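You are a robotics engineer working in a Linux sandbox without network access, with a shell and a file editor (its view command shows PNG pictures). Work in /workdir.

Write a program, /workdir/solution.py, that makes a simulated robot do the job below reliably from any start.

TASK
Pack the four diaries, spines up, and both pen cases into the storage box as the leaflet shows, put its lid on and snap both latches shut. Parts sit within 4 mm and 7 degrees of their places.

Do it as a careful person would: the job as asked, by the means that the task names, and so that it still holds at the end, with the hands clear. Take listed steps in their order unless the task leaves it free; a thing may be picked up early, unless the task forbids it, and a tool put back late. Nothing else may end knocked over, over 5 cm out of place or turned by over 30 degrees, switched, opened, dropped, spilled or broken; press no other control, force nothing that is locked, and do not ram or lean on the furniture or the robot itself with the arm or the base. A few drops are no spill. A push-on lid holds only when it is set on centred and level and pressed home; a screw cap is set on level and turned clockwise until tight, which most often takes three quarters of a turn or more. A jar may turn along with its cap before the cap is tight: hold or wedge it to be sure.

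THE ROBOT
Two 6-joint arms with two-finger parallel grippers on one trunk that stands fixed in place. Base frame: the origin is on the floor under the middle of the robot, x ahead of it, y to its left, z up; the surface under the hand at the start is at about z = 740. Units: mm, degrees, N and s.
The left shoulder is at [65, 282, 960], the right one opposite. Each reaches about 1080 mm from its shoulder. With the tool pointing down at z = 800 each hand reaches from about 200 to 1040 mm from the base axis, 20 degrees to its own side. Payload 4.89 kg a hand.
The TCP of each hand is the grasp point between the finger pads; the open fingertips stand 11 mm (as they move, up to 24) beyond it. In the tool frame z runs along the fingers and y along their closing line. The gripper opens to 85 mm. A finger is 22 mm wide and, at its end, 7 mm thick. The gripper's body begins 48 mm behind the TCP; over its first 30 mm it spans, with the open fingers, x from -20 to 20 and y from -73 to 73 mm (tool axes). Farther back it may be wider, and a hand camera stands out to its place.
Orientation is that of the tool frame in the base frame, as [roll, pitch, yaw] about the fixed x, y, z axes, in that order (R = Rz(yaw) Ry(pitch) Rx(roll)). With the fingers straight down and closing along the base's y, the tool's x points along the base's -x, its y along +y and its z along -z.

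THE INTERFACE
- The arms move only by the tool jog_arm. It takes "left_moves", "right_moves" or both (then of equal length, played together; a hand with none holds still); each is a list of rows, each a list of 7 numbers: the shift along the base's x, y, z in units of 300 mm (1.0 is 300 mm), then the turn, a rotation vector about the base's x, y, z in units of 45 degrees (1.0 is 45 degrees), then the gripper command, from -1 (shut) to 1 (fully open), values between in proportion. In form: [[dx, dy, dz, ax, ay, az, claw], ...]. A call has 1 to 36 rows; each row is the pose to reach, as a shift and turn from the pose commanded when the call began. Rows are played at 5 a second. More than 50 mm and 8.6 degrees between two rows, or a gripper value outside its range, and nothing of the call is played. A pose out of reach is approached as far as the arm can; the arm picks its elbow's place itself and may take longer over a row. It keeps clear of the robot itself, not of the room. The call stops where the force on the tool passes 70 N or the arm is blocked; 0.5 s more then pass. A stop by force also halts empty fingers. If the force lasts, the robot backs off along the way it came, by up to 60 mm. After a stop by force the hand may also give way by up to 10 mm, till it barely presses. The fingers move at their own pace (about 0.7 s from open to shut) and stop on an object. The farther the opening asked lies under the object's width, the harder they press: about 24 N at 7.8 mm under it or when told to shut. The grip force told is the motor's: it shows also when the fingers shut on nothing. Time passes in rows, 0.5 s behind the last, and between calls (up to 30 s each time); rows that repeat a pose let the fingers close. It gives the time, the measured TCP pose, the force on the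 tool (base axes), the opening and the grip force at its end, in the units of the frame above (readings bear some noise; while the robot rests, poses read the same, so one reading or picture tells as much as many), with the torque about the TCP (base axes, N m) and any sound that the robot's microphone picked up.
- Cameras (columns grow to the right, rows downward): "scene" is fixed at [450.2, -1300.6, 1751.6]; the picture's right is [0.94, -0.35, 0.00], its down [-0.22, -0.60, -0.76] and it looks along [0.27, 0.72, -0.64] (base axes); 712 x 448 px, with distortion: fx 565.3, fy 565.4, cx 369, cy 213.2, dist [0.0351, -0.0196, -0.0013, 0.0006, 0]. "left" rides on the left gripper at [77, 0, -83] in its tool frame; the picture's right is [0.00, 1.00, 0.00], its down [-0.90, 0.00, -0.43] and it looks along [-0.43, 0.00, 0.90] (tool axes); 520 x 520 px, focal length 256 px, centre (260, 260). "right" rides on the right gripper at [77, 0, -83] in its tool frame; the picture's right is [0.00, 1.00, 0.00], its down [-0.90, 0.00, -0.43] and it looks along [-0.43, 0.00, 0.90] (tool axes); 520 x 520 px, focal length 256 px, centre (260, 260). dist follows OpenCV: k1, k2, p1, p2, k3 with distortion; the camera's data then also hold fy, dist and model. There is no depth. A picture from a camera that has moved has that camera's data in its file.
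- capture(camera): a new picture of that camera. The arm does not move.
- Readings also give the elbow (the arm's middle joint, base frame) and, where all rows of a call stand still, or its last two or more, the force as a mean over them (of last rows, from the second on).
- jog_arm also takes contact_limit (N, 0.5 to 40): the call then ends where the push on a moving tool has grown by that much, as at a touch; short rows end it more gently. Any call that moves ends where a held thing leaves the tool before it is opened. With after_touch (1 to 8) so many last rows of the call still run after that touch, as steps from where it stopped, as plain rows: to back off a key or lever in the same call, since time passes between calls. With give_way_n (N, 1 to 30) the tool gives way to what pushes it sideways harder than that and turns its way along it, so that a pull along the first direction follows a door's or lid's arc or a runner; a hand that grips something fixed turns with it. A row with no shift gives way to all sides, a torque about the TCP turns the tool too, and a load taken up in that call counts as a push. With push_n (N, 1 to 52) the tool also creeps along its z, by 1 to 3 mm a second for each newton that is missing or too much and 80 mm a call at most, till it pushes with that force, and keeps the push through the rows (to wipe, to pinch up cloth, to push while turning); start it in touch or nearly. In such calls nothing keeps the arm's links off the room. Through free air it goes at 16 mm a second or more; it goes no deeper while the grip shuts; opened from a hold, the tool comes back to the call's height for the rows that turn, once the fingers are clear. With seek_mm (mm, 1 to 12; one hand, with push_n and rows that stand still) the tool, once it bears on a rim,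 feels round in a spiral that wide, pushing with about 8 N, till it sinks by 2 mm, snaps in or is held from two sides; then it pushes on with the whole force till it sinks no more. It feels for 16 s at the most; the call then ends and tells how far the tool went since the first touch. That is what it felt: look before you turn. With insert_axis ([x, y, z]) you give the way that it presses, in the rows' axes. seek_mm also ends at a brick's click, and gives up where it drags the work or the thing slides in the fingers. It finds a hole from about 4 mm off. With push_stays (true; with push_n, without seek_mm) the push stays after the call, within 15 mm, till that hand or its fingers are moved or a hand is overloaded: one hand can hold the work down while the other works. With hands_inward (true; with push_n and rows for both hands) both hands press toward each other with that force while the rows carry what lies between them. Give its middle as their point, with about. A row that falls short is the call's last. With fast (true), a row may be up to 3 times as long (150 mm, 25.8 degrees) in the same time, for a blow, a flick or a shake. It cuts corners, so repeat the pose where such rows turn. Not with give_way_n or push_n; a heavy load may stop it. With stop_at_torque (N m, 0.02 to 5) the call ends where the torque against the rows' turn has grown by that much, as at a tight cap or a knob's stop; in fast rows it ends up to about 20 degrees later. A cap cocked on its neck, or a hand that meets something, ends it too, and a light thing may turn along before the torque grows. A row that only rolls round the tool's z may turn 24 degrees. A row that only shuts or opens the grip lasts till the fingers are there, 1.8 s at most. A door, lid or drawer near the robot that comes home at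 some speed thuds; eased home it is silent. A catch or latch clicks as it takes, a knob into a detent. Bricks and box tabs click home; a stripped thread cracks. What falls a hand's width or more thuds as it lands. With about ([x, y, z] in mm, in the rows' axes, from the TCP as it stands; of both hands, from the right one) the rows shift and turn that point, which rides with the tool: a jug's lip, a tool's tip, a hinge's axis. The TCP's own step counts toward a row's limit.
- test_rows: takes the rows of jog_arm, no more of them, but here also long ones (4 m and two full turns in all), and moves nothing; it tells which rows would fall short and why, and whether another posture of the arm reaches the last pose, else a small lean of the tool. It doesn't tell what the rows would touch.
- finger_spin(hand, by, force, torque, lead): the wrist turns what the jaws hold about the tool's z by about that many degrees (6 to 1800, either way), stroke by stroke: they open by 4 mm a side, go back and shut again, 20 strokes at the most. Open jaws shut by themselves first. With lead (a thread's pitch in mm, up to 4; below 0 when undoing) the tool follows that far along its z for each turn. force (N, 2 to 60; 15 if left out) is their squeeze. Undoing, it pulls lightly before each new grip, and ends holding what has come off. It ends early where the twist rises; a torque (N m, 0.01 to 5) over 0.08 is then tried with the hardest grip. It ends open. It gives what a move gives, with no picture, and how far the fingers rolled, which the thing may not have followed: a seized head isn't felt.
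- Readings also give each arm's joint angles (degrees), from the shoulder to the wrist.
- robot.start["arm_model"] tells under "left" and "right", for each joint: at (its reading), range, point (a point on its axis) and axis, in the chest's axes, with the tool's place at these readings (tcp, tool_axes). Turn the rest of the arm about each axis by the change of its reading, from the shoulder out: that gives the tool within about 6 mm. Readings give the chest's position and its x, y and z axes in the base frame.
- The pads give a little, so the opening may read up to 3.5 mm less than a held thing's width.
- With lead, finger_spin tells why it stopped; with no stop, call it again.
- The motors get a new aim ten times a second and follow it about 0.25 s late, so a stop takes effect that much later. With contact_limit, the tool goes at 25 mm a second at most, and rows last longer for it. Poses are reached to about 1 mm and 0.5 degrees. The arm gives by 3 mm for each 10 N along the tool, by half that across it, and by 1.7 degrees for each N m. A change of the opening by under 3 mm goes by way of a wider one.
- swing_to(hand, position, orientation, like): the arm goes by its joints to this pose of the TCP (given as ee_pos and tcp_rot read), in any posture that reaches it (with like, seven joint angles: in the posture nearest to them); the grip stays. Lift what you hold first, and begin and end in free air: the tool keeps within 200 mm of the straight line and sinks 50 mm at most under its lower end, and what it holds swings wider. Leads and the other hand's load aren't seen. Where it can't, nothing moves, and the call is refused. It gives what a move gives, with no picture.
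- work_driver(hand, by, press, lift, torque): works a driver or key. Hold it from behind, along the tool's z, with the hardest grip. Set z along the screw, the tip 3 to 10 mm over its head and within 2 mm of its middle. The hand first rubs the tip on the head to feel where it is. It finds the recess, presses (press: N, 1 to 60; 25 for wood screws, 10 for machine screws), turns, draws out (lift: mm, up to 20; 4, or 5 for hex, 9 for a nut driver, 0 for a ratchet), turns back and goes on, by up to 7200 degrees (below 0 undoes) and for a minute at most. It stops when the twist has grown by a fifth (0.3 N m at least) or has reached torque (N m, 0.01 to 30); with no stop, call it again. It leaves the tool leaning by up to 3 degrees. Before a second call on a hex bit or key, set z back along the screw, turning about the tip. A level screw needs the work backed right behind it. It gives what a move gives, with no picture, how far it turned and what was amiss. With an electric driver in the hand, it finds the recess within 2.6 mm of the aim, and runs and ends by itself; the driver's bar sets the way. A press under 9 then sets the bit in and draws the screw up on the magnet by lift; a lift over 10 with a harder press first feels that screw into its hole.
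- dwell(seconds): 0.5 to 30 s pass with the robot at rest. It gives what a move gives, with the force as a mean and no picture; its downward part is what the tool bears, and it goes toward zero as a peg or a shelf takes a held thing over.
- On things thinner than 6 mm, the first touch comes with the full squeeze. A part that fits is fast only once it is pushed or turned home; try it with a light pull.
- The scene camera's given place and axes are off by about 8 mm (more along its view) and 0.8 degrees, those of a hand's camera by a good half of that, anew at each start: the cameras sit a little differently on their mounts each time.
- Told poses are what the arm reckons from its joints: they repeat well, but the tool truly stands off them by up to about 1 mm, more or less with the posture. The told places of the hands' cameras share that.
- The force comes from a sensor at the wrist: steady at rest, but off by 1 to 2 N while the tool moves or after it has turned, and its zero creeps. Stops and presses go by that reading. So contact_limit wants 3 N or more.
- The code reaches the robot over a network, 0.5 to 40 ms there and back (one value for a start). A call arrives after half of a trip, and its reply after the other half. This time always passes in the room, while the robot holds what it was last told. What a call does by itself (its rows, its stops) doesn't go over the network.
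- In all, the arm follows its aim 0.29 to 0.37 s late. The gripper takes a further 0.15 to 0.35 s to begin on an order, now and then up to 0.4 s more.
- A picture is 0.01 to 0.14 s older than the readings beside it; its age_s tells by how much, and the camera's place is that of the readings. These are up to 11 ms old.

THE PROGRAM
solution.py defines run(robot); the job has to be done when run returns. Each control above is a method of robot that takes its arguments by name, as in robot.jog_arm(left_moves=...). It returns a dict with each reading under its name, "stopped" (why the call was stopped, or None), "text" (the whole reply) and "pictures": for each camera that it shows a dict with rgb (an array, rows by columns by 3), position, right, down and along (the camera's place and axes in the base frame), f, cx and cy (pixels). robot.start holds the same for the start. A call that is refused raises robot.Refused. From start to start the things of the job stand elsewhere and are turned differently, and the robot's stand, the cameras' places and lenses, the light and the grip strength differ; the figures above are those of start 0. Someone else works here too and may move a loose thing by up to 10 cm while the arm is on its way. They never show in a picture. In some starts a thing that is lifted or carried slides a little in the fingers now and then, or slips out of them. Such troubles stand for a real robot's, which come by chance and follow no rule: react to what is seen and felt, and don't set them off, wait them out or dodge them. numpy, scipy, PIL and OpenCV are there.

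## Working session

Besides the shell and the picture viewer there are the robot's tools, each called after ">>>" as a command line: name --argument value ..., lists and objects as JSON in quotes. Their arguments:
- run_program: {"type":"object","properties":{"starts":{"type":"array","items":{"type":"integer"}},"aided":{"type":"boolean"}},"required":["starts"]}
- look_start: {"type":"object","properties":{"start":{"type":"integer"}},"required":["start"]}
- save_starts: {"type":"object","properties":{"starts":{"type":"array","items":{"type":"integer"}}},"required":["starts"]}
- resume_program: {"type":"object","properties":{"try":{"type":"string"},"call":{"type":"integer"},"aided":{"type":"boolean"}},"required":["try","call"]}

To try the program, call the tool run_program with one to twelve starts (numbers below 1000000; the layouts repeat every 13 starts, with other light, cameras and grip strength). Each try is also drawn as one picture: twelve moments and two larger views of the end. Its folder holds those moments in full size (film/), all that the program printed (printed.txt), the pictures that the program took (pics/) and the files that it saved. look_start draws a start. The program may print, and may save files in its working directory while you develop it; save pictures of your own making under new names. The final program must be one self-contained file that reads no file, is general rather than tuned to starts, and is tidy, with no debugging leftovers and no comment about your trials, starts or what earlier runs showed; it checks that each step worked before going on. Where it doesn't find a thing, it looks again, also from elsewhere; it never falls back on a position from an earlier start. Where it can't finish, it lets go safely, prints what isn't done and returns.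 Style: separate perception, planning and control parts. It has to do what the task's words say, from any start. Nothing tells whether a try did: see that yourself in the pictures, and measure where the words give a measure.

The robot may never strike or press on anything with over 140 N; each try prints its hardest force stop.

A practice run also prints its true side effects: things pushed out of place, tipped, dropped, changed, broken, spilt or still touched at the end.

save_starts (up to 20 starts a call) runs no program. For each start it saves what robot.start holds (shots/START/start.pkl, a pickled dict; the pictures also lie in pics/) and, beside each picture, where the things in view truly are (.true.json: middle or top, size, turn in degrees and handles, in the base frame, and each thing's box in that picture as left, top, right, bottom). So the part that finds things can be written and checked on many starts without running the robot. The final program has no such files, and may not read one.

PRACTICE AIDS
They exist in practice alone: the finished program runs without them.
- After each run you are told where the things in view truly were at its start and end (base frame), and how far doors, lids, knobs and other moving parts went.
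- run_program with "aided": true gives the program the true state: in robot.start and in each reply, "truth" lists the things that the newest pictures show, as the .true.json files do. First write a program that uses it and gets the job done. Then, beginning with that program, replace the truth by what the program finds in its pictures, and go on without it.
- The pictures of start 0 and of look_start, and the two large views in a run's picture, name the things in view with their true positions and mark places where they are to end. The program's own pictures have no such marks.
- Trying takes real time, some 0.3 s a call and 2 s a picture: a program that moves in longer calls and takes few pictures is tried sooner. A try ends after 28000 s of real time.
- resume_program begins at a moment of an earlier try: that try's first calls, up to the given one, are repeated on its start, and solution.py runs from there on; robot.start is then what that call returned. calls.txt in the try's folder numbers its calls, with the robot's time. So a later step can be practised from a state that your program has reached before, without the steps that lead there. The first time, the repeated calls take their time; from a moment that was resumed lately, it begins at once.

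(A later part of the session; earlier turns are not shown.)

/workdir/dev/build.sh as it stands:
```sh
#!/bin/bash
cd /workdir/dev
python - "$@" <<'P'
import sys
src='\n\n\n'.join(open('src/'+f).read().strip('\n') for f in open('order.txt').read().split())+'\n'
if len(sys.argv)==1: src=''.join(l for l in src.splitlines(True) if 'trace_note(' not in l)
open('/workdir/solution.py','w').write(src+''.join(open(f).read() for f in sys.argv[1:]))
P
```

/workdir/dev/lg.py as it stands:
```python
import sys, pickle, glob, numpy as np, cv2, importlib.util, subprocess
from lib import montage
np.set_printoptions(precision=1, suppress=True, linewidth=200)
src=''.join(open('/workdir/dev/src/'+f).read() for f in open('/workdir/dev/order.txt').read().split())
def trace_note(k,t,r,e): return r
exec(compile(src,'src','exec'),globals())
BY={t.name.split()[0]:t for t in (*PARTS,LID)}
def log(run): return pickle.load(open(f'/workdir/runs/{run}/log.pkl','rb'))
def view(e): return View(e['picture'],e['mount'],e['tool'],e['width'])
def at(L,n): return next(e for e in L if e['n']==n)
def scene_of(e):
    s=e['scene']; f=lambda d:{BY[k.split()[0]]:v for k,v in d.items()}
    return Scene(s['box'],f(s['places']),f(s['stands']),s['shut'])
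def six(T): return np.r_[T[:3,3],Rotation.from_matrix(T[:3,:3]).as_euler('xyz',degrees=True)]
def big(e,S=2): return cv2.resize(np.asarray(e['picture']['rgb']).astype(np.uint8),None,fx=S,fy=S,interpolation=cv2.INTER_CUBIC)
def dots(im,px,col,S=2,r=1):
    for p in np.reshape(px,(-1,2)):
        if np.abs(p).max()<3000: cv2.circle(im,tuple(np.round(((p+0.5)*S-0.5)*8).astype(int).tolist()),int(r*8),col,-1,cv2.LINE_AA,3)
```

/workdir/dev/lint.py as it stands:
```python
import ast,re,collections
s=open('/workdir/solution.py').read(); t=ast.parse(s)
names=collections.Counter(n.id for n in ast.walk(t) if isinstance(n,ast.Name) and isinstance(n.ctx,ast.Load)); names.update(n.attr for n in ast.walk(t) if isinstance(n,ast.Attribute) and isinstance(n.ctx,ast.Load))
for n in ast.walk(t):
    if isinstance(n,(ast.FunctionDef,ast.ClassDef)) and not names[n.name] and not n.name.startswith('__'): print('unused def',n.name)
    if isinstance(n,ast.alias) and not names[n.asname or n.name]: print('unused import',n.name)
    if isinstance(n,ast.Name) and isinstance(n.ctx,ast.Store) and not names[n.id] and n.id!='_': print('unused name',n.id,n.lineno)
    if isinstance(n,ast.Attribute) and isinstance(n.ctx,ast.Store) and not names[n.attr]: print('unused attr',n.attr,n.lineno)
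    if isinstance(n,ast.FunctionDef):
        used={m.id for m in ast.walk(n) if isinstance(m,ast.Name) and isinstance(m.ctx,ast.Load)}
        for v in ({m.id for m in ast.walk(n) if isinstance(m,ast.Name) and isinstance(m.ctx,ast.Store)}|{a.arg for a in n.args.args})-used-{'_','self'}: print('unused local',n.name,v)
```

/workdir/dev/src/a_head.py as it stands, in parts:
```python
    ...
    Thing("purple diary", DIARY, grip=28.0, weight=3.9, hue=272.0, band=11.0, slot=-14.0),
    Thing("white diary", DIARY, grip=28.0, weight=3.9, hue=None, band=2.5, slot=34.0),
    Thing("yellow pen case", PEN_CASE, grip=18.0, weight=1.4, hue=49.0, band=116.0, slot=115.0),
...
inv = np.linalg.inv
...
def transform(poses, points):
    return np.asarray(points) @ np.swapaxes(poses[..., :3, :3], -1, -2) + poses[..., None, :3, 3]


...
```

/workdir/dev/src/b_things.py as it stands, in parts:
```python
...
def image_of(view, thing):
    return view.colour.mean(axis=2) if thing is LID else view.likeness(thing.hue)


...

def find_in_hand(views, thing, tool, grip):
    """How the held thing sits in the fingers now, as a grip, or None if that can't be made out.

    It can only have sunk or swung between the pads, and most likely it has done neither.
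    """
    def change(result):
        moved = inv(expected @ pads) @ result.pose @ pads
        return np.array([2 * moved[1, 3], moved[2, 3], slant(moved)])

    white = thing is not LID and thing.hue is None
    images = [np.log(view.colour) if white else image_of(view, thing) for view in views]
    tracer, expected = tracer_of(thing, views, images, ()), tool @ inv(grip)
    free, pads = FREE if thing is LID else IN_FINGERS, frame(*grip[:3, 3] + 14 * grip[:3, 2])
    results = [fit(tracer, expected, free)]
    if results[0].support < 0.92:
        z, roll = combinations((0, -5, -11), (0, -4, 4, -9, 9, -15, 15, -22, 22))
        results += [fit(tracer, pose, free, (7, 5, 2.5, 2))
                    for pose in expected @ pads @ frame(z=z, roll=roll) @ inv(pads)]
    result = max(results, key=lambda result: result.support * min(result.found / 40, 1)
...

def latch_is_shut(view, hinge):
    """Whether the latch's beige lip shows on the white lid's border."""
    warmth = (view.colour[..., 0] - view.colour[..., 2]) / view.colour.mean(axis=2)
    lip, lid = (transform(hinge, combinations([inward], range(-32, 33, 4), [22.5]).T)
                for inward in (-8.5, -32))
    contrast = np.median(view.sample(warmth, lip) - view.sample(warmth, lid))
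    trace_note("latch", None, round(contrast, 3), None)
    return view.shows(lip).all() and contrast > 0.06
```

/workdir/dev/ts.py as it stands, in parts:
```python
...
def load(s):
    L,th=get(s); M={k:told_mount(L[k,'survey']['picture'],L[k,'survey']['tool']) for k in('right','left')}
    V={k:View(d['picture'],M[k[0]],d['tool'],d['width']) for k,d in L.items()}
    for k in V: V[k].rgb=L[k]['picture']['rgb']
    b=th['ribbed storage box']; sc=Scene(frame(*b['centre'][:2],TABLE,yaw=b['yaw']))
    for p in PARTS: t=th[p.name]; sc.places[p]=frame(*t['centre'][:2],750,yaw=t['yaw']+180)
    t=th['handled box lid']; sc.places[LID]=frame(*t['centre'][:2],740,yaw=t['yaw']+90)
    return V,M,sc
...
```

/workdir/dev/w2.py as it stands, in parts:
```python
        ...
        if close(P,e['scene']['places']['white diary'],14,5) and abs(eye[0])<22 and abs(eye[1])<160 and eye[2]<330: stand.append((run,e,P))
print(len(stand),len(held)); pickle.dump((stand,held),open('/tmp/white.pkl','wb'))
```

View /tmp/m1.png

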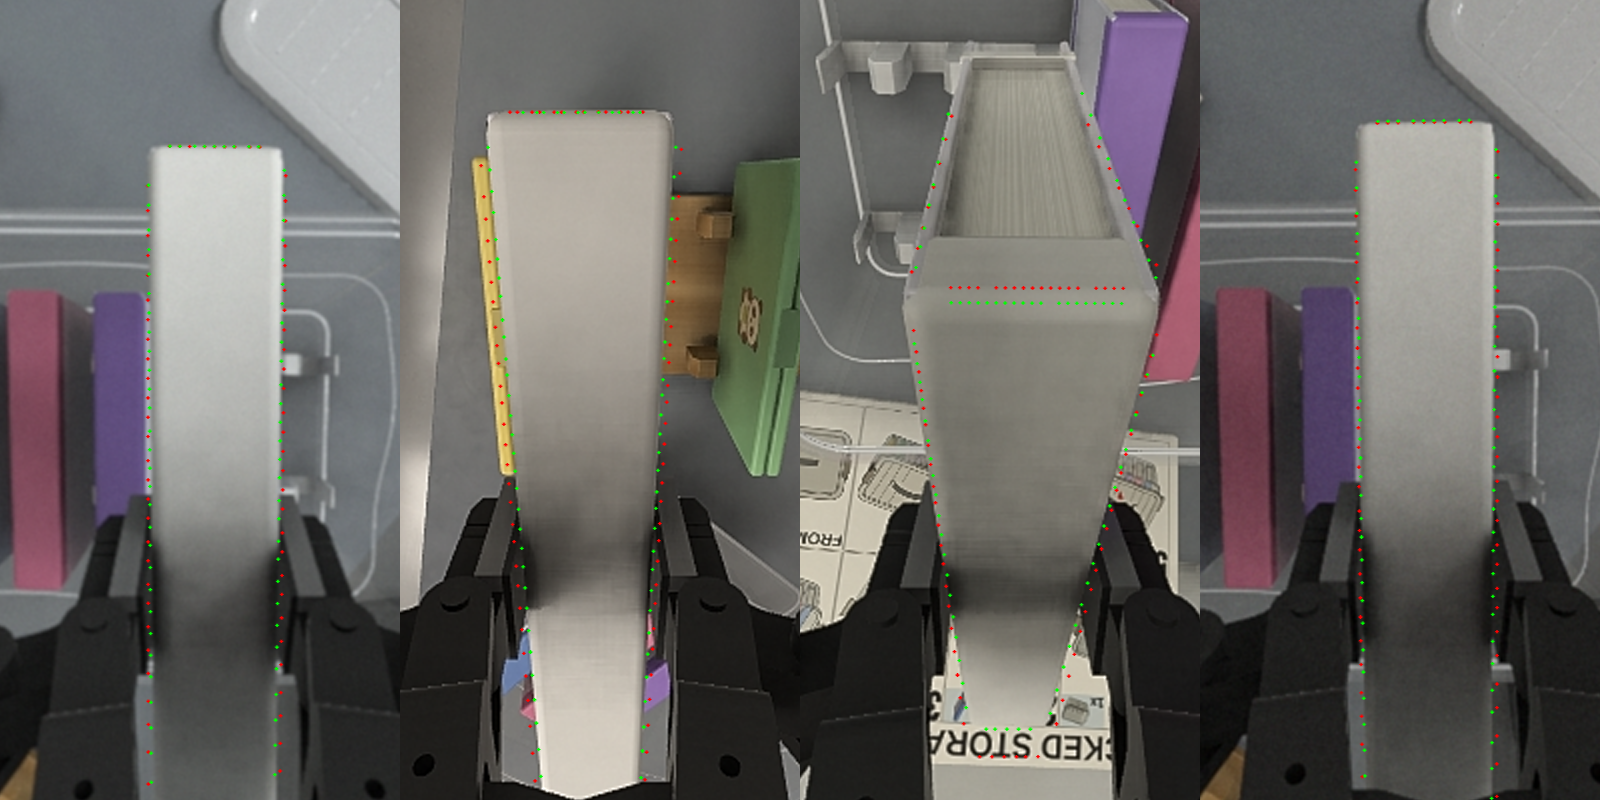

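```bash
cd /workdir/dev; cat > w7.py <<'E'
import lg
from lg import *
import inspect,re
stand,held=pickle.load(open('/tmp/white.pkl','rb')); W=BY['white']
H=[(run,e,view(e)) for run,e in held if int(run[:3])>=22]
code=src[src.index('def find_in_hand'):src.index('def latch_is_shut')]
def evh(name,W,show=3.3):
    r=[]
    for run,e,v in H:
        g=lg.find_in_hand([v],W,e['tool'],e['nominal']); c=e['truth']['white diary']['centre']
        f=lambda g: transform(inv(e['tool']@inv(g)),[c])[0]-(0,0,62)
        eye=(e['nominal']@e['mount'])[:3,3]
        r.append((*f(e['nominal'] if g is None else g)[1:],*f(e['nominal'])[1:],eye[1],g is None))
        if np.abs(r[-1][:2]).max()>show: print('    ',run,e['n'],np.array(r[-1]))
    r=np.array(r); far=np.abs(r[:,4])>87; rms=lambda a: np.sqrt((a**2).mean(0)).round(2).tolist()
    print(name,'near',rms(r[~far,:2]),'far',rms(r[far,:2]),'none',r[:,5].sum(),flush=True)
for im in ('np.sqrt(view.colour) * 2','view.colour'):
    exec(code.replace('np.log(view.colour)',im),lg.__dict__)
    for b in (2.5,11): evh(f'{im} {b}',replace(W,band=b))
E
python w7.py
```

```text
     022_start271 118 [  -7.5  -11.6   -1.2  -10.6 -129.1    0. ]
     022_start272 186 [ 3.6 -5.9 -0.2 -0.7 37.7  0. ]
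     030_start401 116 [  -4.    -3.6   -2.4   -0.1 -116.6    0. ]
     032_start520 290 [  1.1   3.4   0.5   0.2 -49.1   0. ]
     035_start1012 118 [  -3.8   -3.    -3.1   -0.  -128.     0. ]
     035_start1013 156 [ 2.4 -3.8 -0.3  0.2 33.9  0. ]
np.sqrt(view.colour) * 2 2.5 near [1.17, 1.05] far [2.58, 2.5] none 0.0
     022_start271 113 [  -0.9  -10.2   -4.7  -12.9 -119.6    0. ]
     022_start271 115 [   0.9   -4.5   -1.3   -9.8 -129.1    0. ]
     022_start271 118 [  -6.8   -9.9   -1.2  -10.6 -129.1    0. ]
     022_start272 186 [ 3.6 -5.9 -0.2 -0.7 37.7  0. ]
     032_start520 290 [  1.1   3.4   0.5   0.2 -49.1   0. ]
     035_start1012 118 [  -5.7   -0.8   -3.1   -0.  -128.     0. ]
     035_start1013 156 [ 2.4 -3.8 -0.3  0.2 33.9  0. ]
np.sqrt(view.colour) * 2 11 near [1.17, 1.05] far [2.44, 2.97] none 0.0
     022_start271 118 [  -7.5  -11.6   -1.2  -10.6 -129.1    0. ]
     022_start272 186 [ 3.  -5.4 -0.2 -0.7 37.7  0. ]
     029_start390 128 [ 4.  -2.3  0.1 -0.6 76.7  0. ]
     030_start401 116 [  -4.3   -3.8   -2.4   -0.1 -116.6    0. ]
     032_start520 290 [  1.3   3.8   0.5   0.2 -49.1   0. ]
     035_start1012 118 [  -3.8   -3.    -3.1   -0.  -128.     0. ]
     035_start1012 120 [  -6.4   -0.3   -6.4   -0.3 -122.1    0. ]
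     035_start1013 156 [ 2.2 -3.6 -0.3  0.2 33.9  0. ]
view.colour 2.5 near [1.21, 1.09] far [2.81, 2.5] none 0.0
     022_start265 126 [  -4.5    0.7   -3.2    0.8 -114.6    0. ]
     022_start271 113 [  -7.6   -9.8   -4.7  -12.9 -119.6    0. ]
     022_start271 115 [   0.9   -4.5   -1.3   -9.8 -129.1    0. ]
     022_start271 118 [  -6.4   -9.1   -1.2  -10.6 -129.1    0. ]
     022_start272 186 [ 3.  -5.4 -0.2 -0.7 37.7  0. ]
     024_start277 155 [-1.5 -5.3 -0.3 -1.  88.1  0. ]
     029_start390 128 [ 4.  -2.3  0.1 -0.6 76.7  0. ]
     032_start520 290 [  1.3   3.8   0.5   0.2 -49.1   0. ]
     035_start1012 118 [  -5.8   -0.8   -3.1   -0.  -128.     0. ]
     035_start1013 156 [ 2.2 -3.6 -0.3  0.2 33.9  0. ]
view.colour 11 near [1.21, 1.09] far [2.95, 3.03] none 0.0
```

```bash
cd /workdir/dev; ./build.sh; python lint.py; grep -c '.\{101,\}' ../solution.py; grep -n 'trace_note\|truth\|open(\|pickle\|EXPERIMENT' ../solution.py; cd ..; python -c "import solution; print('ok')"; md5sum solution.py; cp solution.py dev/final_036.py
```

```text
0
ok
426fa0522be61856af4b5b53de98121b  solution.py
```

>>> run_program --starts '[2002,2003,2004,2005,2006,2007,2008,2009,2010,2011,2012,2013]'

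```text
start 2002: the program ran to its end; ended at 818 s after 335 calls; force stops 0; side effects: none; picture: runs/036_start2002/film.png
truly, at the start (base frame, mm): ribbed storage box middle [856.0, -67.0, 822.0], turned -8.0 degrees; blue diary middle [781.0, 215.0, 812.0], turned -168.0 degrees; pink diary middle [927.0, 245.0, 812.0], turned -168.0 degrees; purple diary middle [729.0, 205.0, 812.0], turned -168.0 degrees; white diary middle [875.0, 235.0, 812.0], turned -168.0 degrees; green pen case middle [828.0, 225.0, 810.0], turned -168.0 degrees; yellow pen case middle [682.0, 195.0, 810.0], turned -168.0 degrees; handled box lid middle [903.0, -564.0, 760.0], turned -108.0 degrees; left ribbed box latch middle [672.0, -41.0, 876.0], turned to 120.0 degrees (shut 0.0, open 120.0); book rack middle [807.0, 221.0, 762.0], turned 12.0 degrees; right ribbed box latch middle [1039.0, -94.0, 876.0], turned to 120.0 degrees (shut 0.0, open 120.0)
truly, at the end (base frame, mm): ribbed storage box middle [863.0, -70.0, 822.0], turned -28.0 degrees; blue diary middle [766.0, -17.0, 806.0], turned 152.0 degrees; pink diary middle [809.0, -41.0, 806.0], turned 151.0 degrees; purple diary middle [851.0, -64.0, 806.0], turned 151.0 degrees; white diary middle [894.0, -86.0, 806.0], turned 152.0 degrees; green pen case middle [932.0, -107.0, 804.0], turned 152.0 degrees; yellow pen case middle [964.0, -127.0, 804.0], turned 152.0 degrees; handled box lid middle [863.0, -71.0, 912.0], turned -28.0 degrees
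truly, parts that move: left ribbed box latch turns from 0 (shut) to 120 (open) degrees: 120 at the start, -0 to 120 on the way, -0 at the end; right ribbed box latch turns from 0 (shut) to 120 (open) degrees: 120 at the start, -0 to 120 on the way, -0 at the end
While packing the blue diary: the blue diary is not in the fingers.
The box is packed and latched.

start 2003: the program ran to its end; ended at 746 s after 297 calls; force stops 0; side effects: none; picture: runs/036_start2003/film.png
truly, at the start (base frame, mm): ribbed storage box middle [835.0, -160.0, 822.0], turned 85.0 degrees; blue diary middle [827.0, 165.0, 812.0], turned -179.0 degrees; pink diary middle [976.0, 169.0, 812.0], turned -179.0 degrees; purple diary middle [774.0, 164.0, 812.0], turned -179.0 degrees; white diary middle [923.0, 168.0, 812.0], turned -179.0 degrees; green pen case middle [875.0, 166.0, 810.0], turned -179.0 degrees; yellow pen case middle [726.0, 162.0, 810.0], turned -179.0 degrees; handled box lid middle [832.0, -590.0, 760.0], turned -68.0 degrees; left ribbed box latch middle [817.0, -344.0, 876.0], turned to 120.0 degrees (shut 0.0, open 120.0); right ribbed box latch middle [852.0, 25.0, 876.0], turned to 120.0 degrees (shut 0.0, open 120.0)
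truly, at the end (base frame, mm): ribbed storage box middle [835.0, -158.0, 822.0], turned 84.0 degrees; blue diary middle [824.0, -268.0, 806.0], turned -96.0 degrees; pink diary middle [828.0, -220.0, 806.0], turned -96.0 degrees; purple diary middle [832.0, -172.0, 806.0], turned -96.0 degrees; white diary middle [838.0, -123.0, 806.0], turned -96.0 degrees; green pen case middle [843.0, -81.0, 804.0], turned -96.0 degrees; yellow pen case middle [845.0, -42.0, 804.0], turned -96.0 degrees; handled box lid middle [835.0, -158.0, 912.0], turned 84.0 degrees; left ribbed box latch middle [819.0, -326.0, 902.0], turned to -0.0 degrees (shut 0.0, open 120.0)
truly, parts that move: left ribbed box latch turns from 0 (shut) to 120 (open) degrees: 120 at the start, -0 to 120 on the way, -0 at the end; right ribbed box latch turns from 0 (shut) to 120 (open) degrees: 120 at the start, -0 to 120 on the way, -0 at the end
The box is packed and latched.

start 2004: the program ran to its end; ended at 577 s after 236 calls; force stops 0; side effects: none; picture: runs/036_start2004/film.png
truly, at the start (base frame, mm): ribbed storage box middle [773.0, -190.0, 822.0], turned -90.0 degrees; blue diary middle [773.0, 102.0, 812.0], turned 173.0 degrees; pink diary middle [921.0, 84.0, 812.0], turned 173.0 degrees; purple diary middle [721.0, 108.0, 812.0], turned 173.0 degrees; white diary middle [869.0, 91.0, 812.0], turned 173.0 degrees; green pen case middle [821.0, 96.0, 810.0], turned 173.0 degrees; yellow pen case middle [673.0, 114.0, 810.0], turned 173.0 degrees; handled box lid middle [909.0, -576.0, 760.0], turned -155.0 degrees; right ribbed box latch middle [775.0, -375.0, 876.0], turned to 120.0 degrees (shut 0.0, open 120.0); left ribbed box latch middle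 [772.0, -5.0, 876.0], turned to 120.0 degrees (shut 0.0, open 120.0)
truly, at the end (base frame, mm): ribbed storage box middle [773.0, -188.0, 822.0], turned -90.0 degrees; blue diary middle [772.0, -77.0, 806.0], turned 90.0 degrees; pink diary middle [772.0, -125.0, 806.0], turned 90.0 degrees; purple diary middle [772.0, -174.0, 806.0], turned 90.0 degrees; white diary middle [772.0, -222.0, 806.0], turned 90.0 degrees; green pen case middle [774.0, -265.0, 804.0], turned 90.0 degrees; yellow pen case middle [772.0, -304.0, 804.0], turned 90.0 degrees; handled box lid middle [773.0, -188.0, 912.0], turned -90.0 degrees; right ribbed box latch middle [773.0, -356.0, 902.0], turned to -0.0 degrees (shut 0.0, open 120.0)
truly, parts that move: right ribbed box latch turns from 0 (shut) to 120 (open) degrees: 120 at the start, -0 to 120 on the way, -0 at the end; left ribbed box latch turns from 0 (shut) to 120 (open) degrees: 120 at the start, -0 to 120 on the way, -0 at the end
The box is packed and latched.

start 2005: the program ran to its end; ended at 647 s after 257 calls; force stops 0; side effects: none; picture: runs/036_start2005/film.png
truly, at the start (base frame, mm): ribbed storage box middle [811.0, -331.0, 822.0], turned 88.0 degrees; blue diary middle [783.0, 1.0, 812.0], turned -174.0 degrees; pink diary middle [931.0, 16.0, 812.0], turned -174.0 degrees; purple diary middle [730.0, -4.0, 812.0], turned -174.0 degrees; white diary middle [878.0, 11.0, 812.0], turned -174.0 degrees; green pen case middle [831.0, 6.0, 810.0], turned -174.0 degrees; yellow pen case middle [682.0, -9.0, 810.0], turned -174.0 degrees; handled box lid middle [797.0, -698.0, 760.0], turned 93.0 degrees; right ribbed box latch middle [817.0, -146.0, 876.0], turned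 to 120.0 degrees (shut 0.0, open 120.0); left ribbed box latch middle [805.0, -516.0, 876.0], turned to 120.0 degrees (shut 0.0, open 120.0); book rack middle [809.0, 4.0, 762.0], turned 6.0 degrees
truly, at the end (base frame, mm): ribbed storage box middle [812.0, -331.0, 822.0], turned 88.0 degrees; blue diary middle [808.0, -442.0, 806.0], turned -92.0 degrees; pink diary middle [810.0, -393.0, 806.0], turned -92.0 degrees; purple diary middle [811.0, -346.0, 806.0], turned -91.0 degrees; white diary middle [812.0, -297.0, 806.0], turned -92.0 degrees; green pen case middle [813.0, -254.0, 804.0], turned -92.0 degrees; yellow pen case middle [814.0, -215.0, 804.0], turned -92.0 degrees; handled box lid middle [812.0, -330.0, 912.0], turned -92.0 degrees
truly, parts that move: right ribbed box latch turns from 0 (shut) to 120 (open) degrees: 120 at the start, -0 to 120 on the way, -0 at the end; left ribbed box latch turns from 0 (shut) to 120 (open) degrees: 120 at the start, -0 to 120 on the way, -0 at the end
The box is packed and latched.

start 2006: the program ran to its end; ended at 703 s after 280 calls; force stops 0; side effects: none; picture: runs/036_start2006/film.png
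truly, at the start (base frame, mm): ribbed storage box middle [791.0, -246.0, 822.0], turned -95.0 degrees; blue diary middle [802.0, 78.0, 812.0], turned -174.0 degrees; pink diary middle [950.0, 93.0, 812.0], turned -174.0 degrees; purple diary middle [749.0, 73.0, 812.0], turned -174.0 degrees; white diary middle [897.0, 88.0, 812.0], turned -174.0 degrees; green pen case middle [850.0, 83.0, 810.0], turned -174.0 degrees; yellow pen case middle [701.0, 68.0, 810.0], turned -174.0 degrees; handled box lid middle [845.0, -709.0, 760.0], turned -46.0 degrees; left ribbed box latch middle [809.0, -62.0, 876.0], turned to 120.0 degrees (shut 0.0, open 120.0); right ribbed box latch middle [773.0, -430.0, 876.0], turned to 120.0 degrees (shut 0.0, open 120.0)
truly, at the end (base frame, mm): ribbed storage box middle [791.0, -245.0, 822.0], turned -95.0 degrees; blue diary middle [802.0, -135.0, 806.0], turned 85.0 degrees; pink diary middle [796.0, -183.0, 806.0], turned 85.0 degrees; purple diary middle [792.0, -231.0, 806.0], turned 85.0 degrees; white diary middle [788.0, -280.0, 806.0], turned 85.0 degrees; green pen case middle [784.0, -321.0, 804.0], turned 85.0 degrees; yellow pen case middle [780.0, -360.0, 804.0], turned 85.0 degrees; handled box lid middle [791.0, -246.0, 912.0], turned -95.0 degrees; right ribbed box latch middle [776.0, -413.0, 902.0], turned to -0.0 degrees (shut 0.0, open 120.0)
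truly, parts that move: left ribbed box latch turns from 0 (shut) to 120 (open) degrees: 120 at the start, -0 to 120 on the way, -0 at the end; right ribbed box latch turns from 0 (shut) to 120 (open) degrees: 120 at the start, -0 to 120 on the way, -0 at the end
The box is packed and latched.

start 2007: the program ran to its end; ended at 640 s after 259 calls; force stops 0; side effects: none; picture: runs/036_start2007/film.png
truly, at the start (base frame, mm): ribbed storage box middle [803.0, -203.0, 822.0], turned -103.0 degrees; blue diary middle [761.0, 142.0, 812.0], turned 177.0 degrees; pink diary middle [909.0, 134.0, 812.0], turned 177.0 degrees; purple diary middle [708.0, 145.0, 812.0], turned 177.0 degrees; white diary middle [856.0, 137.0, 812.0], turned 177.0 degrees; green pen case middle [808.0, 139.0, 810.0], turned 177.0 degrees; yellow pen case middle [660.0, 147.0, 810.0], turned 177.0 degrees; handled box lid middle [901.0, -664.0, 760.0], turned 158.0 degrees; right ribbed box latch middle [762.0, -384.0, 876.0], turned to 120.0 degrees (shut 0.0, open 120.0); left ribbed box latch middle [843.0, -22.0, 876.0], turned to 120.0 degrees (shut 0.0, open 120.0); book rack middle [787.0, 140.0, 762.0], turned -3.0 degrees
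truly, at the end (base frame, mm): ribbed storage box middle [808.0, -178.0, 822.0], turned -102.0 degrees; blue diary middle [831.0, -69.0, 806.0], turned 78.0 degrees; pink diary middle [821.0, -116.0, 806.0], turned 78.0 degrees; purple diary middle [811.0, -164.0, 806.0], turned 78.0 degrees; white diary middle [801.0, -212.0, 806.0], turned 78.0 degrees; green pen case middle [791.0, -253.0, 804.0], turned 78.0 degrees; yellow pen case middle [784.0, -290.0, 804.0], turned 78.0 degrees; handled box lid middle [808.0, -178.0, 912.0], turned 78.0 degrees; right ribbed box latch middle [772.0, -343.0, 902.0], turned to -0.0 degrees (shut 0.0, open 120.0)
truly, parts that move: right ribbed box latch turns from 0 (shut) to 120 (open) degrees: 120 at the start, -0 to 120 on the way, -0 at the end; left ribbed box latch turns from 0 (shut) to 120 (open) degrees: 120 at the start, -0 to 120 on the way, -0 at the end
The box is packed and latched.

start 2008: the program ran to its end; ended at 749 s after 290 calls; force stops 0; side effects: none; picture: runs/036_start2008/film.png
truly, at the start (base frame, mm): ribbed storage box middle [826.0, -146.0, 822.0], turned 100.0 degrees; blue diary middle [822.0, 200.0, 812.0], turned 171.0 degrees; pink diary middle [970.0, 177.0, 812.0], turned 171.0 degrees; purple diary middle [770.0, 208.0, 812.0], turned 171.0 degrees; white diary middle [917.0, 185.0, 812.0], turned 171.0 degrees; green pen case middle [870.0, 192.0, 810.0], turned 171.0 degrees; yellow pen case middle [723.0, 215.0, 810.0], turned 171.0 degrees; handled box lid middle [829.0, -572.0, 760.0], turned -176.0 degrees; left ribbed box latch middle [858.0, -329.0, 876.0], turned to 120.0 degrees (shut 0.0, open 120.0); right ribbed box latch middle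 [795.0, 37.0, 876.0], turned to 120.0 degrees (shut 0.0, open 120.0)
truly, at the end (base frame, mm): ribbed storage box middle [827.0, -147.0, 822.0], turned 99.0 degrees; blue diary middle [846.0, -256.0, 806.0], turned -81.0 degrees; pink diary middle [837.0, -209.0, 806.0], turned -81.0 degrees; purple diary middle [830.0, -161.0, 806.0], turned -80.0 degrees; white diary middle [821.0, -113.0, 806.0], turned -80.0 degrees; green pen case middle [814.0, -72.0, 804.0], turned -80.0 degrees; yellow pen case middle [807.0, -33.0, 804.0], turned -81.0 degrees; handled box lid middle [827.0, -147.0, 912.0], turned 100.0 degrees
truly, parts that move: left ribbed box latch turns from 0 (shut) to 120 (open) degrees: 120 at the start, -0 to 120 on the way, -0 at the end; right ribbed box latch turns from 0 (shut) to 120 (open) degrees: 120 at the start, -0 to 120 on the way, -0 at the end
The box is packed and latched.

start 2009: the program ran to its end; ended at 719 s after 287 calls; force stops 0; side effects: none; picture: runs/036_start2009/film.png
truly, at the start (base frame, mm): ribbed storage box middle [887.0, -154.0, 822.0], turned 102.0 degrees; blue diary middle [782.0, 178.0, 812.0], turned -162.0 degrees; pink diary middle [924.0, 223.0, 812.0], turned -162.0 degrees; purple diary middle [731.0, 162.0, 812.0], turned -162.0 degrees; white diary middle [873.0, 207.0, 812.0], turned -162.0 degrees; green pen case middle [827.0, 193.0, 810.0], turned -162.0 degrees; yellow pen case middle [685.0, 147.0, 810.0], turned -162.0 degrees; handled box lid middle [917.0, -558.0, 760.0], turned 177.0 degrees; right ribbed box latch middle [848.0, 27.0, 876.0], turned to 120.0 degrees (shut 0.0, open 120.0)
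truly, at the end (base frame, mm): ribbed storage box middle [887.0, -155.0, 822.0], turned 102.0 degrees; blue diary middle [909.0, -264.0, 806.0], turned -78.0 degrees; pink diary middle [900.0, -216.0, 806.0], turned -78.0 degrees; purple diary middle [889.0, -169.0, 806.0], turned -78.0 degrees; white diary middle [880.0, -122.0, 806.0], turned -78.0 degrees; green pen case middle [871.0, -79.0, 804.0], turned -78.0 degrees; yellow pen case middle [862.0, -42.0, 804.0], turned -78.0 degrees; handled box lid middle [887.0, -154.0, 912.0], turned -78.0 degrees
truly, parts that move: right ribbed box latch turns from 0 (shut) to 120 (open) degrees: 120 at the start, -0 to 120 on the way, -0 at the end; left ribbed box latch turns from 0 (shut) to 120 (open) degrees: 120 at the start, -0 to 120 on the way, -0 at the end
The box is packed and latched.

start 2010: the program ran to its end; ended at 775 s after 296 calls; force stops 0; side effects: none; picture: runs/036_start2010/film.png
truly, at the start (base frame, mm): ribbed storage box middle [834.0, -187.0, 822.0], turned 168.0 degrees; blue diary middle [782.0, 246.0, 812.0], turned 157.0 degrees; pink diary middle [920.0, 189.0, 812.0], turned 157.0 degrees; purple diary middle [733.0, 267.0, 812.0], turned 157.0 degrees; white diary middle [871.0, 209.0, 812.0], turned 157.0 degrees; green pen case middle [827.0, 228.0, 810.0], turned 157.0 degrees; yellow pen case middle [689.0, 285.0, 810.0], turned 157.0 degrees; handled box lid middle [936.0, -560.0, 760.0], turned -3.0 degrees; right ribbed box latch middle [653.0, -148.0, 876.0], turned to 120.0 degrees (shut 0.0, open 120.0)
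truly, at the end (base frame, mm): ribbed storage box middle [842.0, -190.0, 822.0], turned 154.0 degrees; blue diary middle [941.0, -239.0, 806.0], turned -26.0 degrees; pink diary middle [898.0, -217.0, 806.0], turned -26.0 degrees; purple diary middle [854.0, -197.0, 806.0], turned -26.0 degrees; white diary middle [812.0, -176.0, 806.0], turned -26.0 degrees; green pen case middle [772.0, -156.0, 804.0], turned -26.0 degrees; yellow pen case middle [738.0, -139.0, 804.0], turned -26.0 degrees; handled box lid middle [842.0, -190.0, 912.0], turned 154.0 degrees; right ribbed box latch middle [690.0, -116.0, 902.0], turned to -0.0 degrees (shut 0.0, open 120.0)
truly, parts that move: right ribbed box latch turns from 0 (shut) to 120 (open) degrees: 120 at the start, -0 to 120 on the way, -0 at the end; left ribbed box latch turns from 0 (shut) to 120 (open) degrees: 120 at the start, -0 to 120 on the way, -0 at the end
The box is packed and latched.

start 2011: the program ran to its end; ended at 1274 s after 613 calls; force stops 0; side effects: none; picture: runs/036_start2011/film.png
truly, at the start (base frame, mm): ribbed storage box middle [838.0, -192.0, 822.0], turned -68.0 degrees; blue diary middle [785.0, 89.0, 812.0], turned -164.0 degrees; pink diary middle [928.0, 129.0, 812.0], turned -164.0 degrees; purple diary middle [734.0, 75.0, 812.0], turned -164.0 degrees; white diary middle [877.0, 115.0, 812.0], turned -164.0 degrees; green pen case middle [831.0, 102.0, 810.0], turned -164.0 degrees; yellow pen case middle [688.0, 62.0, 810.0], turned -164.0 degrees; handled box lid middle [833.0, -629.0, 760.0], turned -120.0 degrees; left ribbed box latch middle [768.0, -21.0, 877.0], turned to 118.5 degrees (shut 0.0, open 120.0); right ribbed box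 latch middle [909.0, -363.0, 876.0], turned to 120.0 degrees (shut 0.0, open 120.0)
truly, at the end (base frame, mm): ribbed storage box middle [839.0, -193.0, 822.0], turned -68.0 degrees; blue diary middle [797.0, -90.0, 806.0], turned 112.0 degrees; pink diary middle [929.0, 116.0, 812.0], turned -164.0 degrees; purple diary middle [733.0, 74.0, 812.0], turned -164.0 degrees; white diary middle [877.0, 115.0, 812.0], turned -164.0 degrees; green pen case middle [830.0, 102.0, 810.0], turned -164.0 degrees; yellow pen case middle [687.0, 61.0, 810.0], turned -164.0 degrees; handled box lid middle [833.0, -629.0, 760.0], turned -120.0 degrees
truly, parts that move: left ribbed box latch turns from 0 (shut) to 120 (open) degrees: 118.5 at the start, 88 to 120 on the way, 120 at the end; right ribbed box latch turns from 0 (shut) to 120 (open) degrees: 120 at the start, 120 to 120 on the way, 120 at the end
While packing the pink diary: the pink diary does not stay in its place.
While packing the pink diary: the pink diary does not stay in its place.
While packing the pink diary: the pink diary does not stay in its place.
While packing the pink diary: the pink diary does not stay in its place.
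While packing the pink diary: the pink diary does not stay in its place.
Not done: packing the pink diary, packing the purple diary, packing the white diary, packing the yellow pen case, packing the green pen case, checking the packed box, putting the lid on, shutting the first latch, shutting the second latch.

start 2012: the program ran to its end; ended at 587 s after 234 calls; force stops 0; side effects: none; picture: runs/036_start2012/film.png
truly, at the start (base frame, mm): ribbed storage box middle [796.0, -246.0, 822.0], turned 93.0 degrees; blue diary middle [788.0, 94.0, 812.0], turned 161.0 degrees; pink diary middle [929.0, 44.0, 812.0], turned 161.0 degrees; purple diary middle [738.0, 111.0, 812.0], turned 161.0 degrees; white diary middle [879.0, 62.0, 812.0], turned 161.0 degrees; green pen case middle [834.0, 78.0, 810.0], turned 161.0 degrees; yellow pen case middle [693.0, 127.0, 810.0], turned 161.0 degrees; handled box lid middle [866.0, -625.0, 760.0], turned 6.0 degrees; left ribbed box latch middle [807.0, -431.0, 876.0], turned to 120.0 degrees (shut 0.0, open 120.0); right ribbed box latch middle [785.0, -61.0, 876.0], turned to 120.0 degrees (shut 0.0, open 120.0); book rack middle [813.0, 85.0, 762.0], turned -19.0 degrees
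truly, at the end (base frame, mm): ribbed storage box middle [796.0, -245.0, 822.0], turned 94.0 degrees; blue diary middle [804.0, -356.0, 806.0], turned -86.0 degrees; pink diary middle [800.0, -307.0, 806.0], turned -86.0 degrees; purple diary middle [797.0, -259.0, 806.0], turned -86.0 degrees; white diary middle [793.0, -211.0, 806.0], turned -86.0 degrees; green pen case middle [791.0, -168.0, 804.0], turned -86.0 degrees; yellow pen case middle [789.0, -129.0, 804.0], turned -86.0 degrees; handled box lid middle [797.0, -245.0, 912.0], turned -86.0 degrees; left ribbed box latch middle [807.0, -413.0, 902.0], turned to -0.0 degrees (shut 0.0, open 120.0)
truly, parts that move: left ribbed box latch turns from 0 (shut) to 120 (open) degrees: 120 at the start, -0 to 120 on the way, -0 at the end; right ribbed box latch turns from 0 (shut) to 120 (open) degrees: 120 at the start, -0 to 120 on the way, -0 at the end
The box is packed and latched.

start 2013: the program ran to its end; ended at 599 s after 245 calls; force stops 0; side effects: none; picture: runs/036_start2013/film.png
truly, at the start (base frame, mm): ribbed storage box middle [836.0, -167.0, 822.0], turned -81.0 degrees; blue diary middle [770.0, 191.0, 812.0], turned 166.0 degrees; pink diary middle [914.0, 154.0, 812.0], turned 166.0 degrees; purple diary middle [719.0, 204.0, 812.0], turned 166.0 degrees; white diary middle [863.0, 167.0, 812.0], turned 166.0 degrees; green pen case middle [817.0, 179.0, 810.0], turned 166.0 degrees; yellow pen case middle [672.0, 216.0, 810.0], turned 166.0 degrees; handled box lid middle [951.0, -592.0, 760.0], turned -178.0 degrees; right ribbed box latch middle [865.0, -349.0, 876.0], turned to 120.0 degrees (shut 0.0, open 120.0); left ribbed box latch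 middle [807.0, 16.0, 876.0], turned to 120.0 degrees (shut 0.0, open 120.0); book rack middle [796.0, 184.0, 762.0], turned -14.0 degrees
truly, at the end (base frame, mm): ribbed storage box middle [836.0, -165.0, 822.0], turned -81.0 degrees; blue diary middle [819.0, -56.0, 806.0], turned 99.0 degrees; pink diary middle [826.0, -104.0, 806.0], turned 99.0 degrees; purple diary middle [835.0, -151.0, 806.0], turned 99.0 degrees; white diary middle [841.0, -200.0, 806.0], turned 99.0 degrees; green pen case middle [847.0, -241.0, 804.0], turned 99.0 degrees; yellow pen case middle [854.0, -280.0, 804.0], turned 99.0 degrees; handled box lid middle [836.0, -165.0, 912.0], turned -81.0 degrees
truly, parts that move: right ribbed box latch turns from 0 (shut) to 120 (open) degrees: 120 at the start, -0 to 120 on the way, -0 at the end; left ribbed box latch turns from 0 (shut) to 120 (open) degrees: 120 at the start, -0 to 120 on the way, -0 at the end
The box is packed and latched.
```

```bash
cd /workdir/dev; ./build.sh dbg.py; python - <<'E'
import cv2,numpy as np,glob
fs=sorted(glob.glob('/workdir/runs/036_start2011/pics/*.png'))[15:39]
ims=[]
for f in fs:
    im=cv2.resize(cv2.imread(f),(200,200),interpolation=cv2.INTER_AREA); cv2.putText(im,f.split('/')[-1][:-4],(3,14),0,.45,(0,255,255),1); ims.append(im)
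cv2.imwrite('/tmp/m1.png',np.vstack([np.hstack(ims[k:k+8]) for k in (0,8,16)]))
E
```

```text
(no output)
```

View /tmp/m1.png

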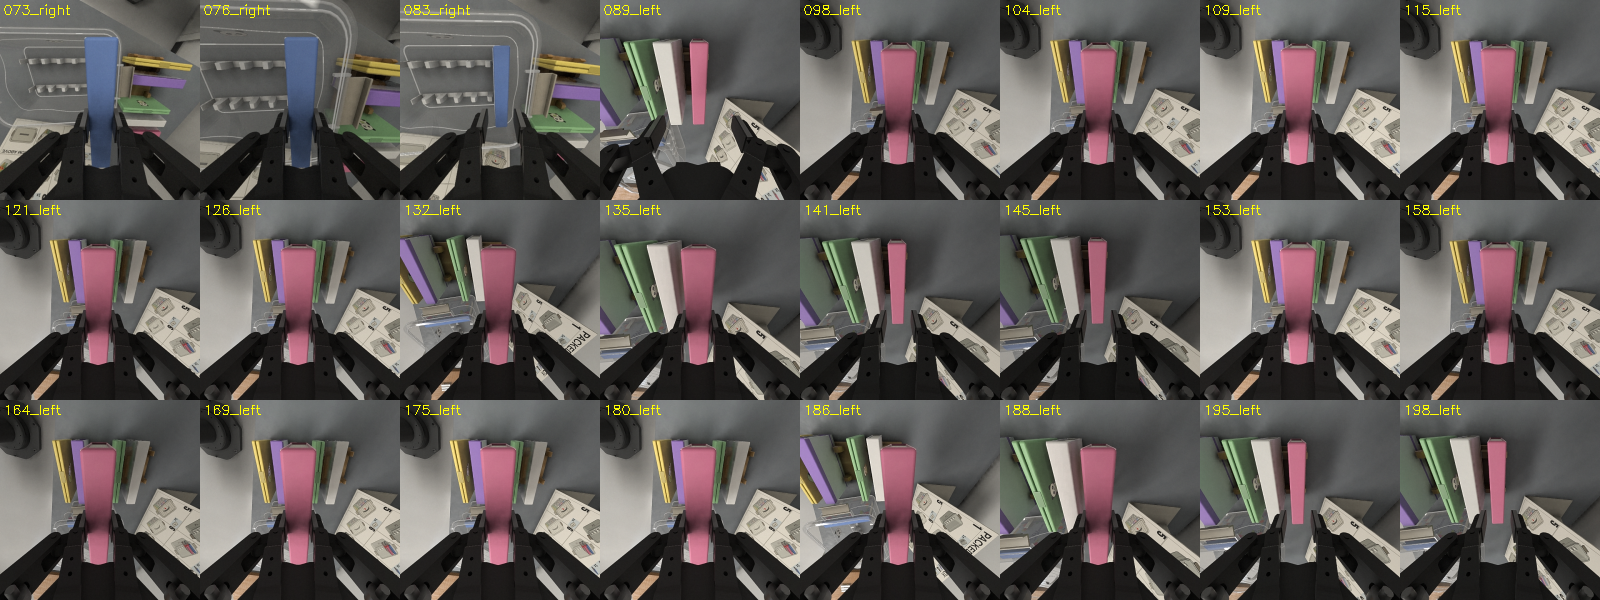

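>>> run_program --starts '[2011]' --aided true

```text
start 2011: the program ran to its end; ended at 1272 s after 615 calls; force stops 0; side effects: none; picture: runs/037_start2011/film.png
truly, at the start (base frame, mm): ribbed storage box middle [838.0, -192.0, 822.0], turned -68.0 degrees; blue diary middle [785.0, 89.0, 812.0], turned -164.0 degrees; pink diary middle [928.0, 129.0, 812.0], turned -164.0 degrees; purple diary middle [734.0, 75.0, 812.0], turned -164.0 degrees; white diary middle [877.0, 115.0, 812.0], turned -164.0 degrees; green pen case middle [831.0, 102.0, 810.0], turned -164.0 degrees; yellow pen case middle [688.0, 62.0, 810.0], turned -164.0 degrees; handled box lid middle [833.0, -629.0, 760.0], turned -120.0 degrees; left ribbed box latch middle [768.0, -21.0, 877.0], turned to 118.5 degrees (shut 0.0, open 120.0); right ribbed box latch middle [909.0, -363.0, 876.0], turned to 120.0 degrees (shut 0.0, open 120.0)
truly, at the end (base frame, mm): ribbed storage box middle [839.0, -194.0, 822.0], turned -68.0 degrees; blue diary middle [797.0, -91.0, 806.0], turned 112.0 degrees; pink diary middle [929.0, 123.0, 812.0], turned -164.0 degrees; purple diary middle [733.0, 74.0, 812.0], turned -164.0 degrees; white diary middle [877.0, 115.0, 812.0], turned -164.0 degrees; green pen case middle [831.0, 102.0, 810.0], turned -164.0 degrees; yellow pen case middle [687.0, 61.0, 810.0], turned -164.0 degrees; handled box lid middle [833.0, -629.0, 760.0], turned -120.0 degrees
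truly, parts that move: left ribbed box latch turns from 0 (shut) to 120 (open) degrees: 118.5 at the start, 89.1 to 120 on the way, 120 at the end; right ribbed box latch turns from 0 (shut) to 120 (open) degrees: 120 at the start, 120 to 120 on the way, 120 at the end
While packing the pink diary: the pink diary does not stay in its place.
While packing the pink diary: the pink diary does not stay in its place.
While packing the pink diary: the pink diary does not stay in its place.
While packing the pink diary: the pink diary does not stay in its place.
While packing the pink diary: the pink diary does not stay in its place.
Not done: packing the pink diary, packing the purple diary, packing the white diary, packing the yellow pen case, packing the green pen case, checking the packed box, putting the lid on, shutting the first latch, shutting the second latch.
```

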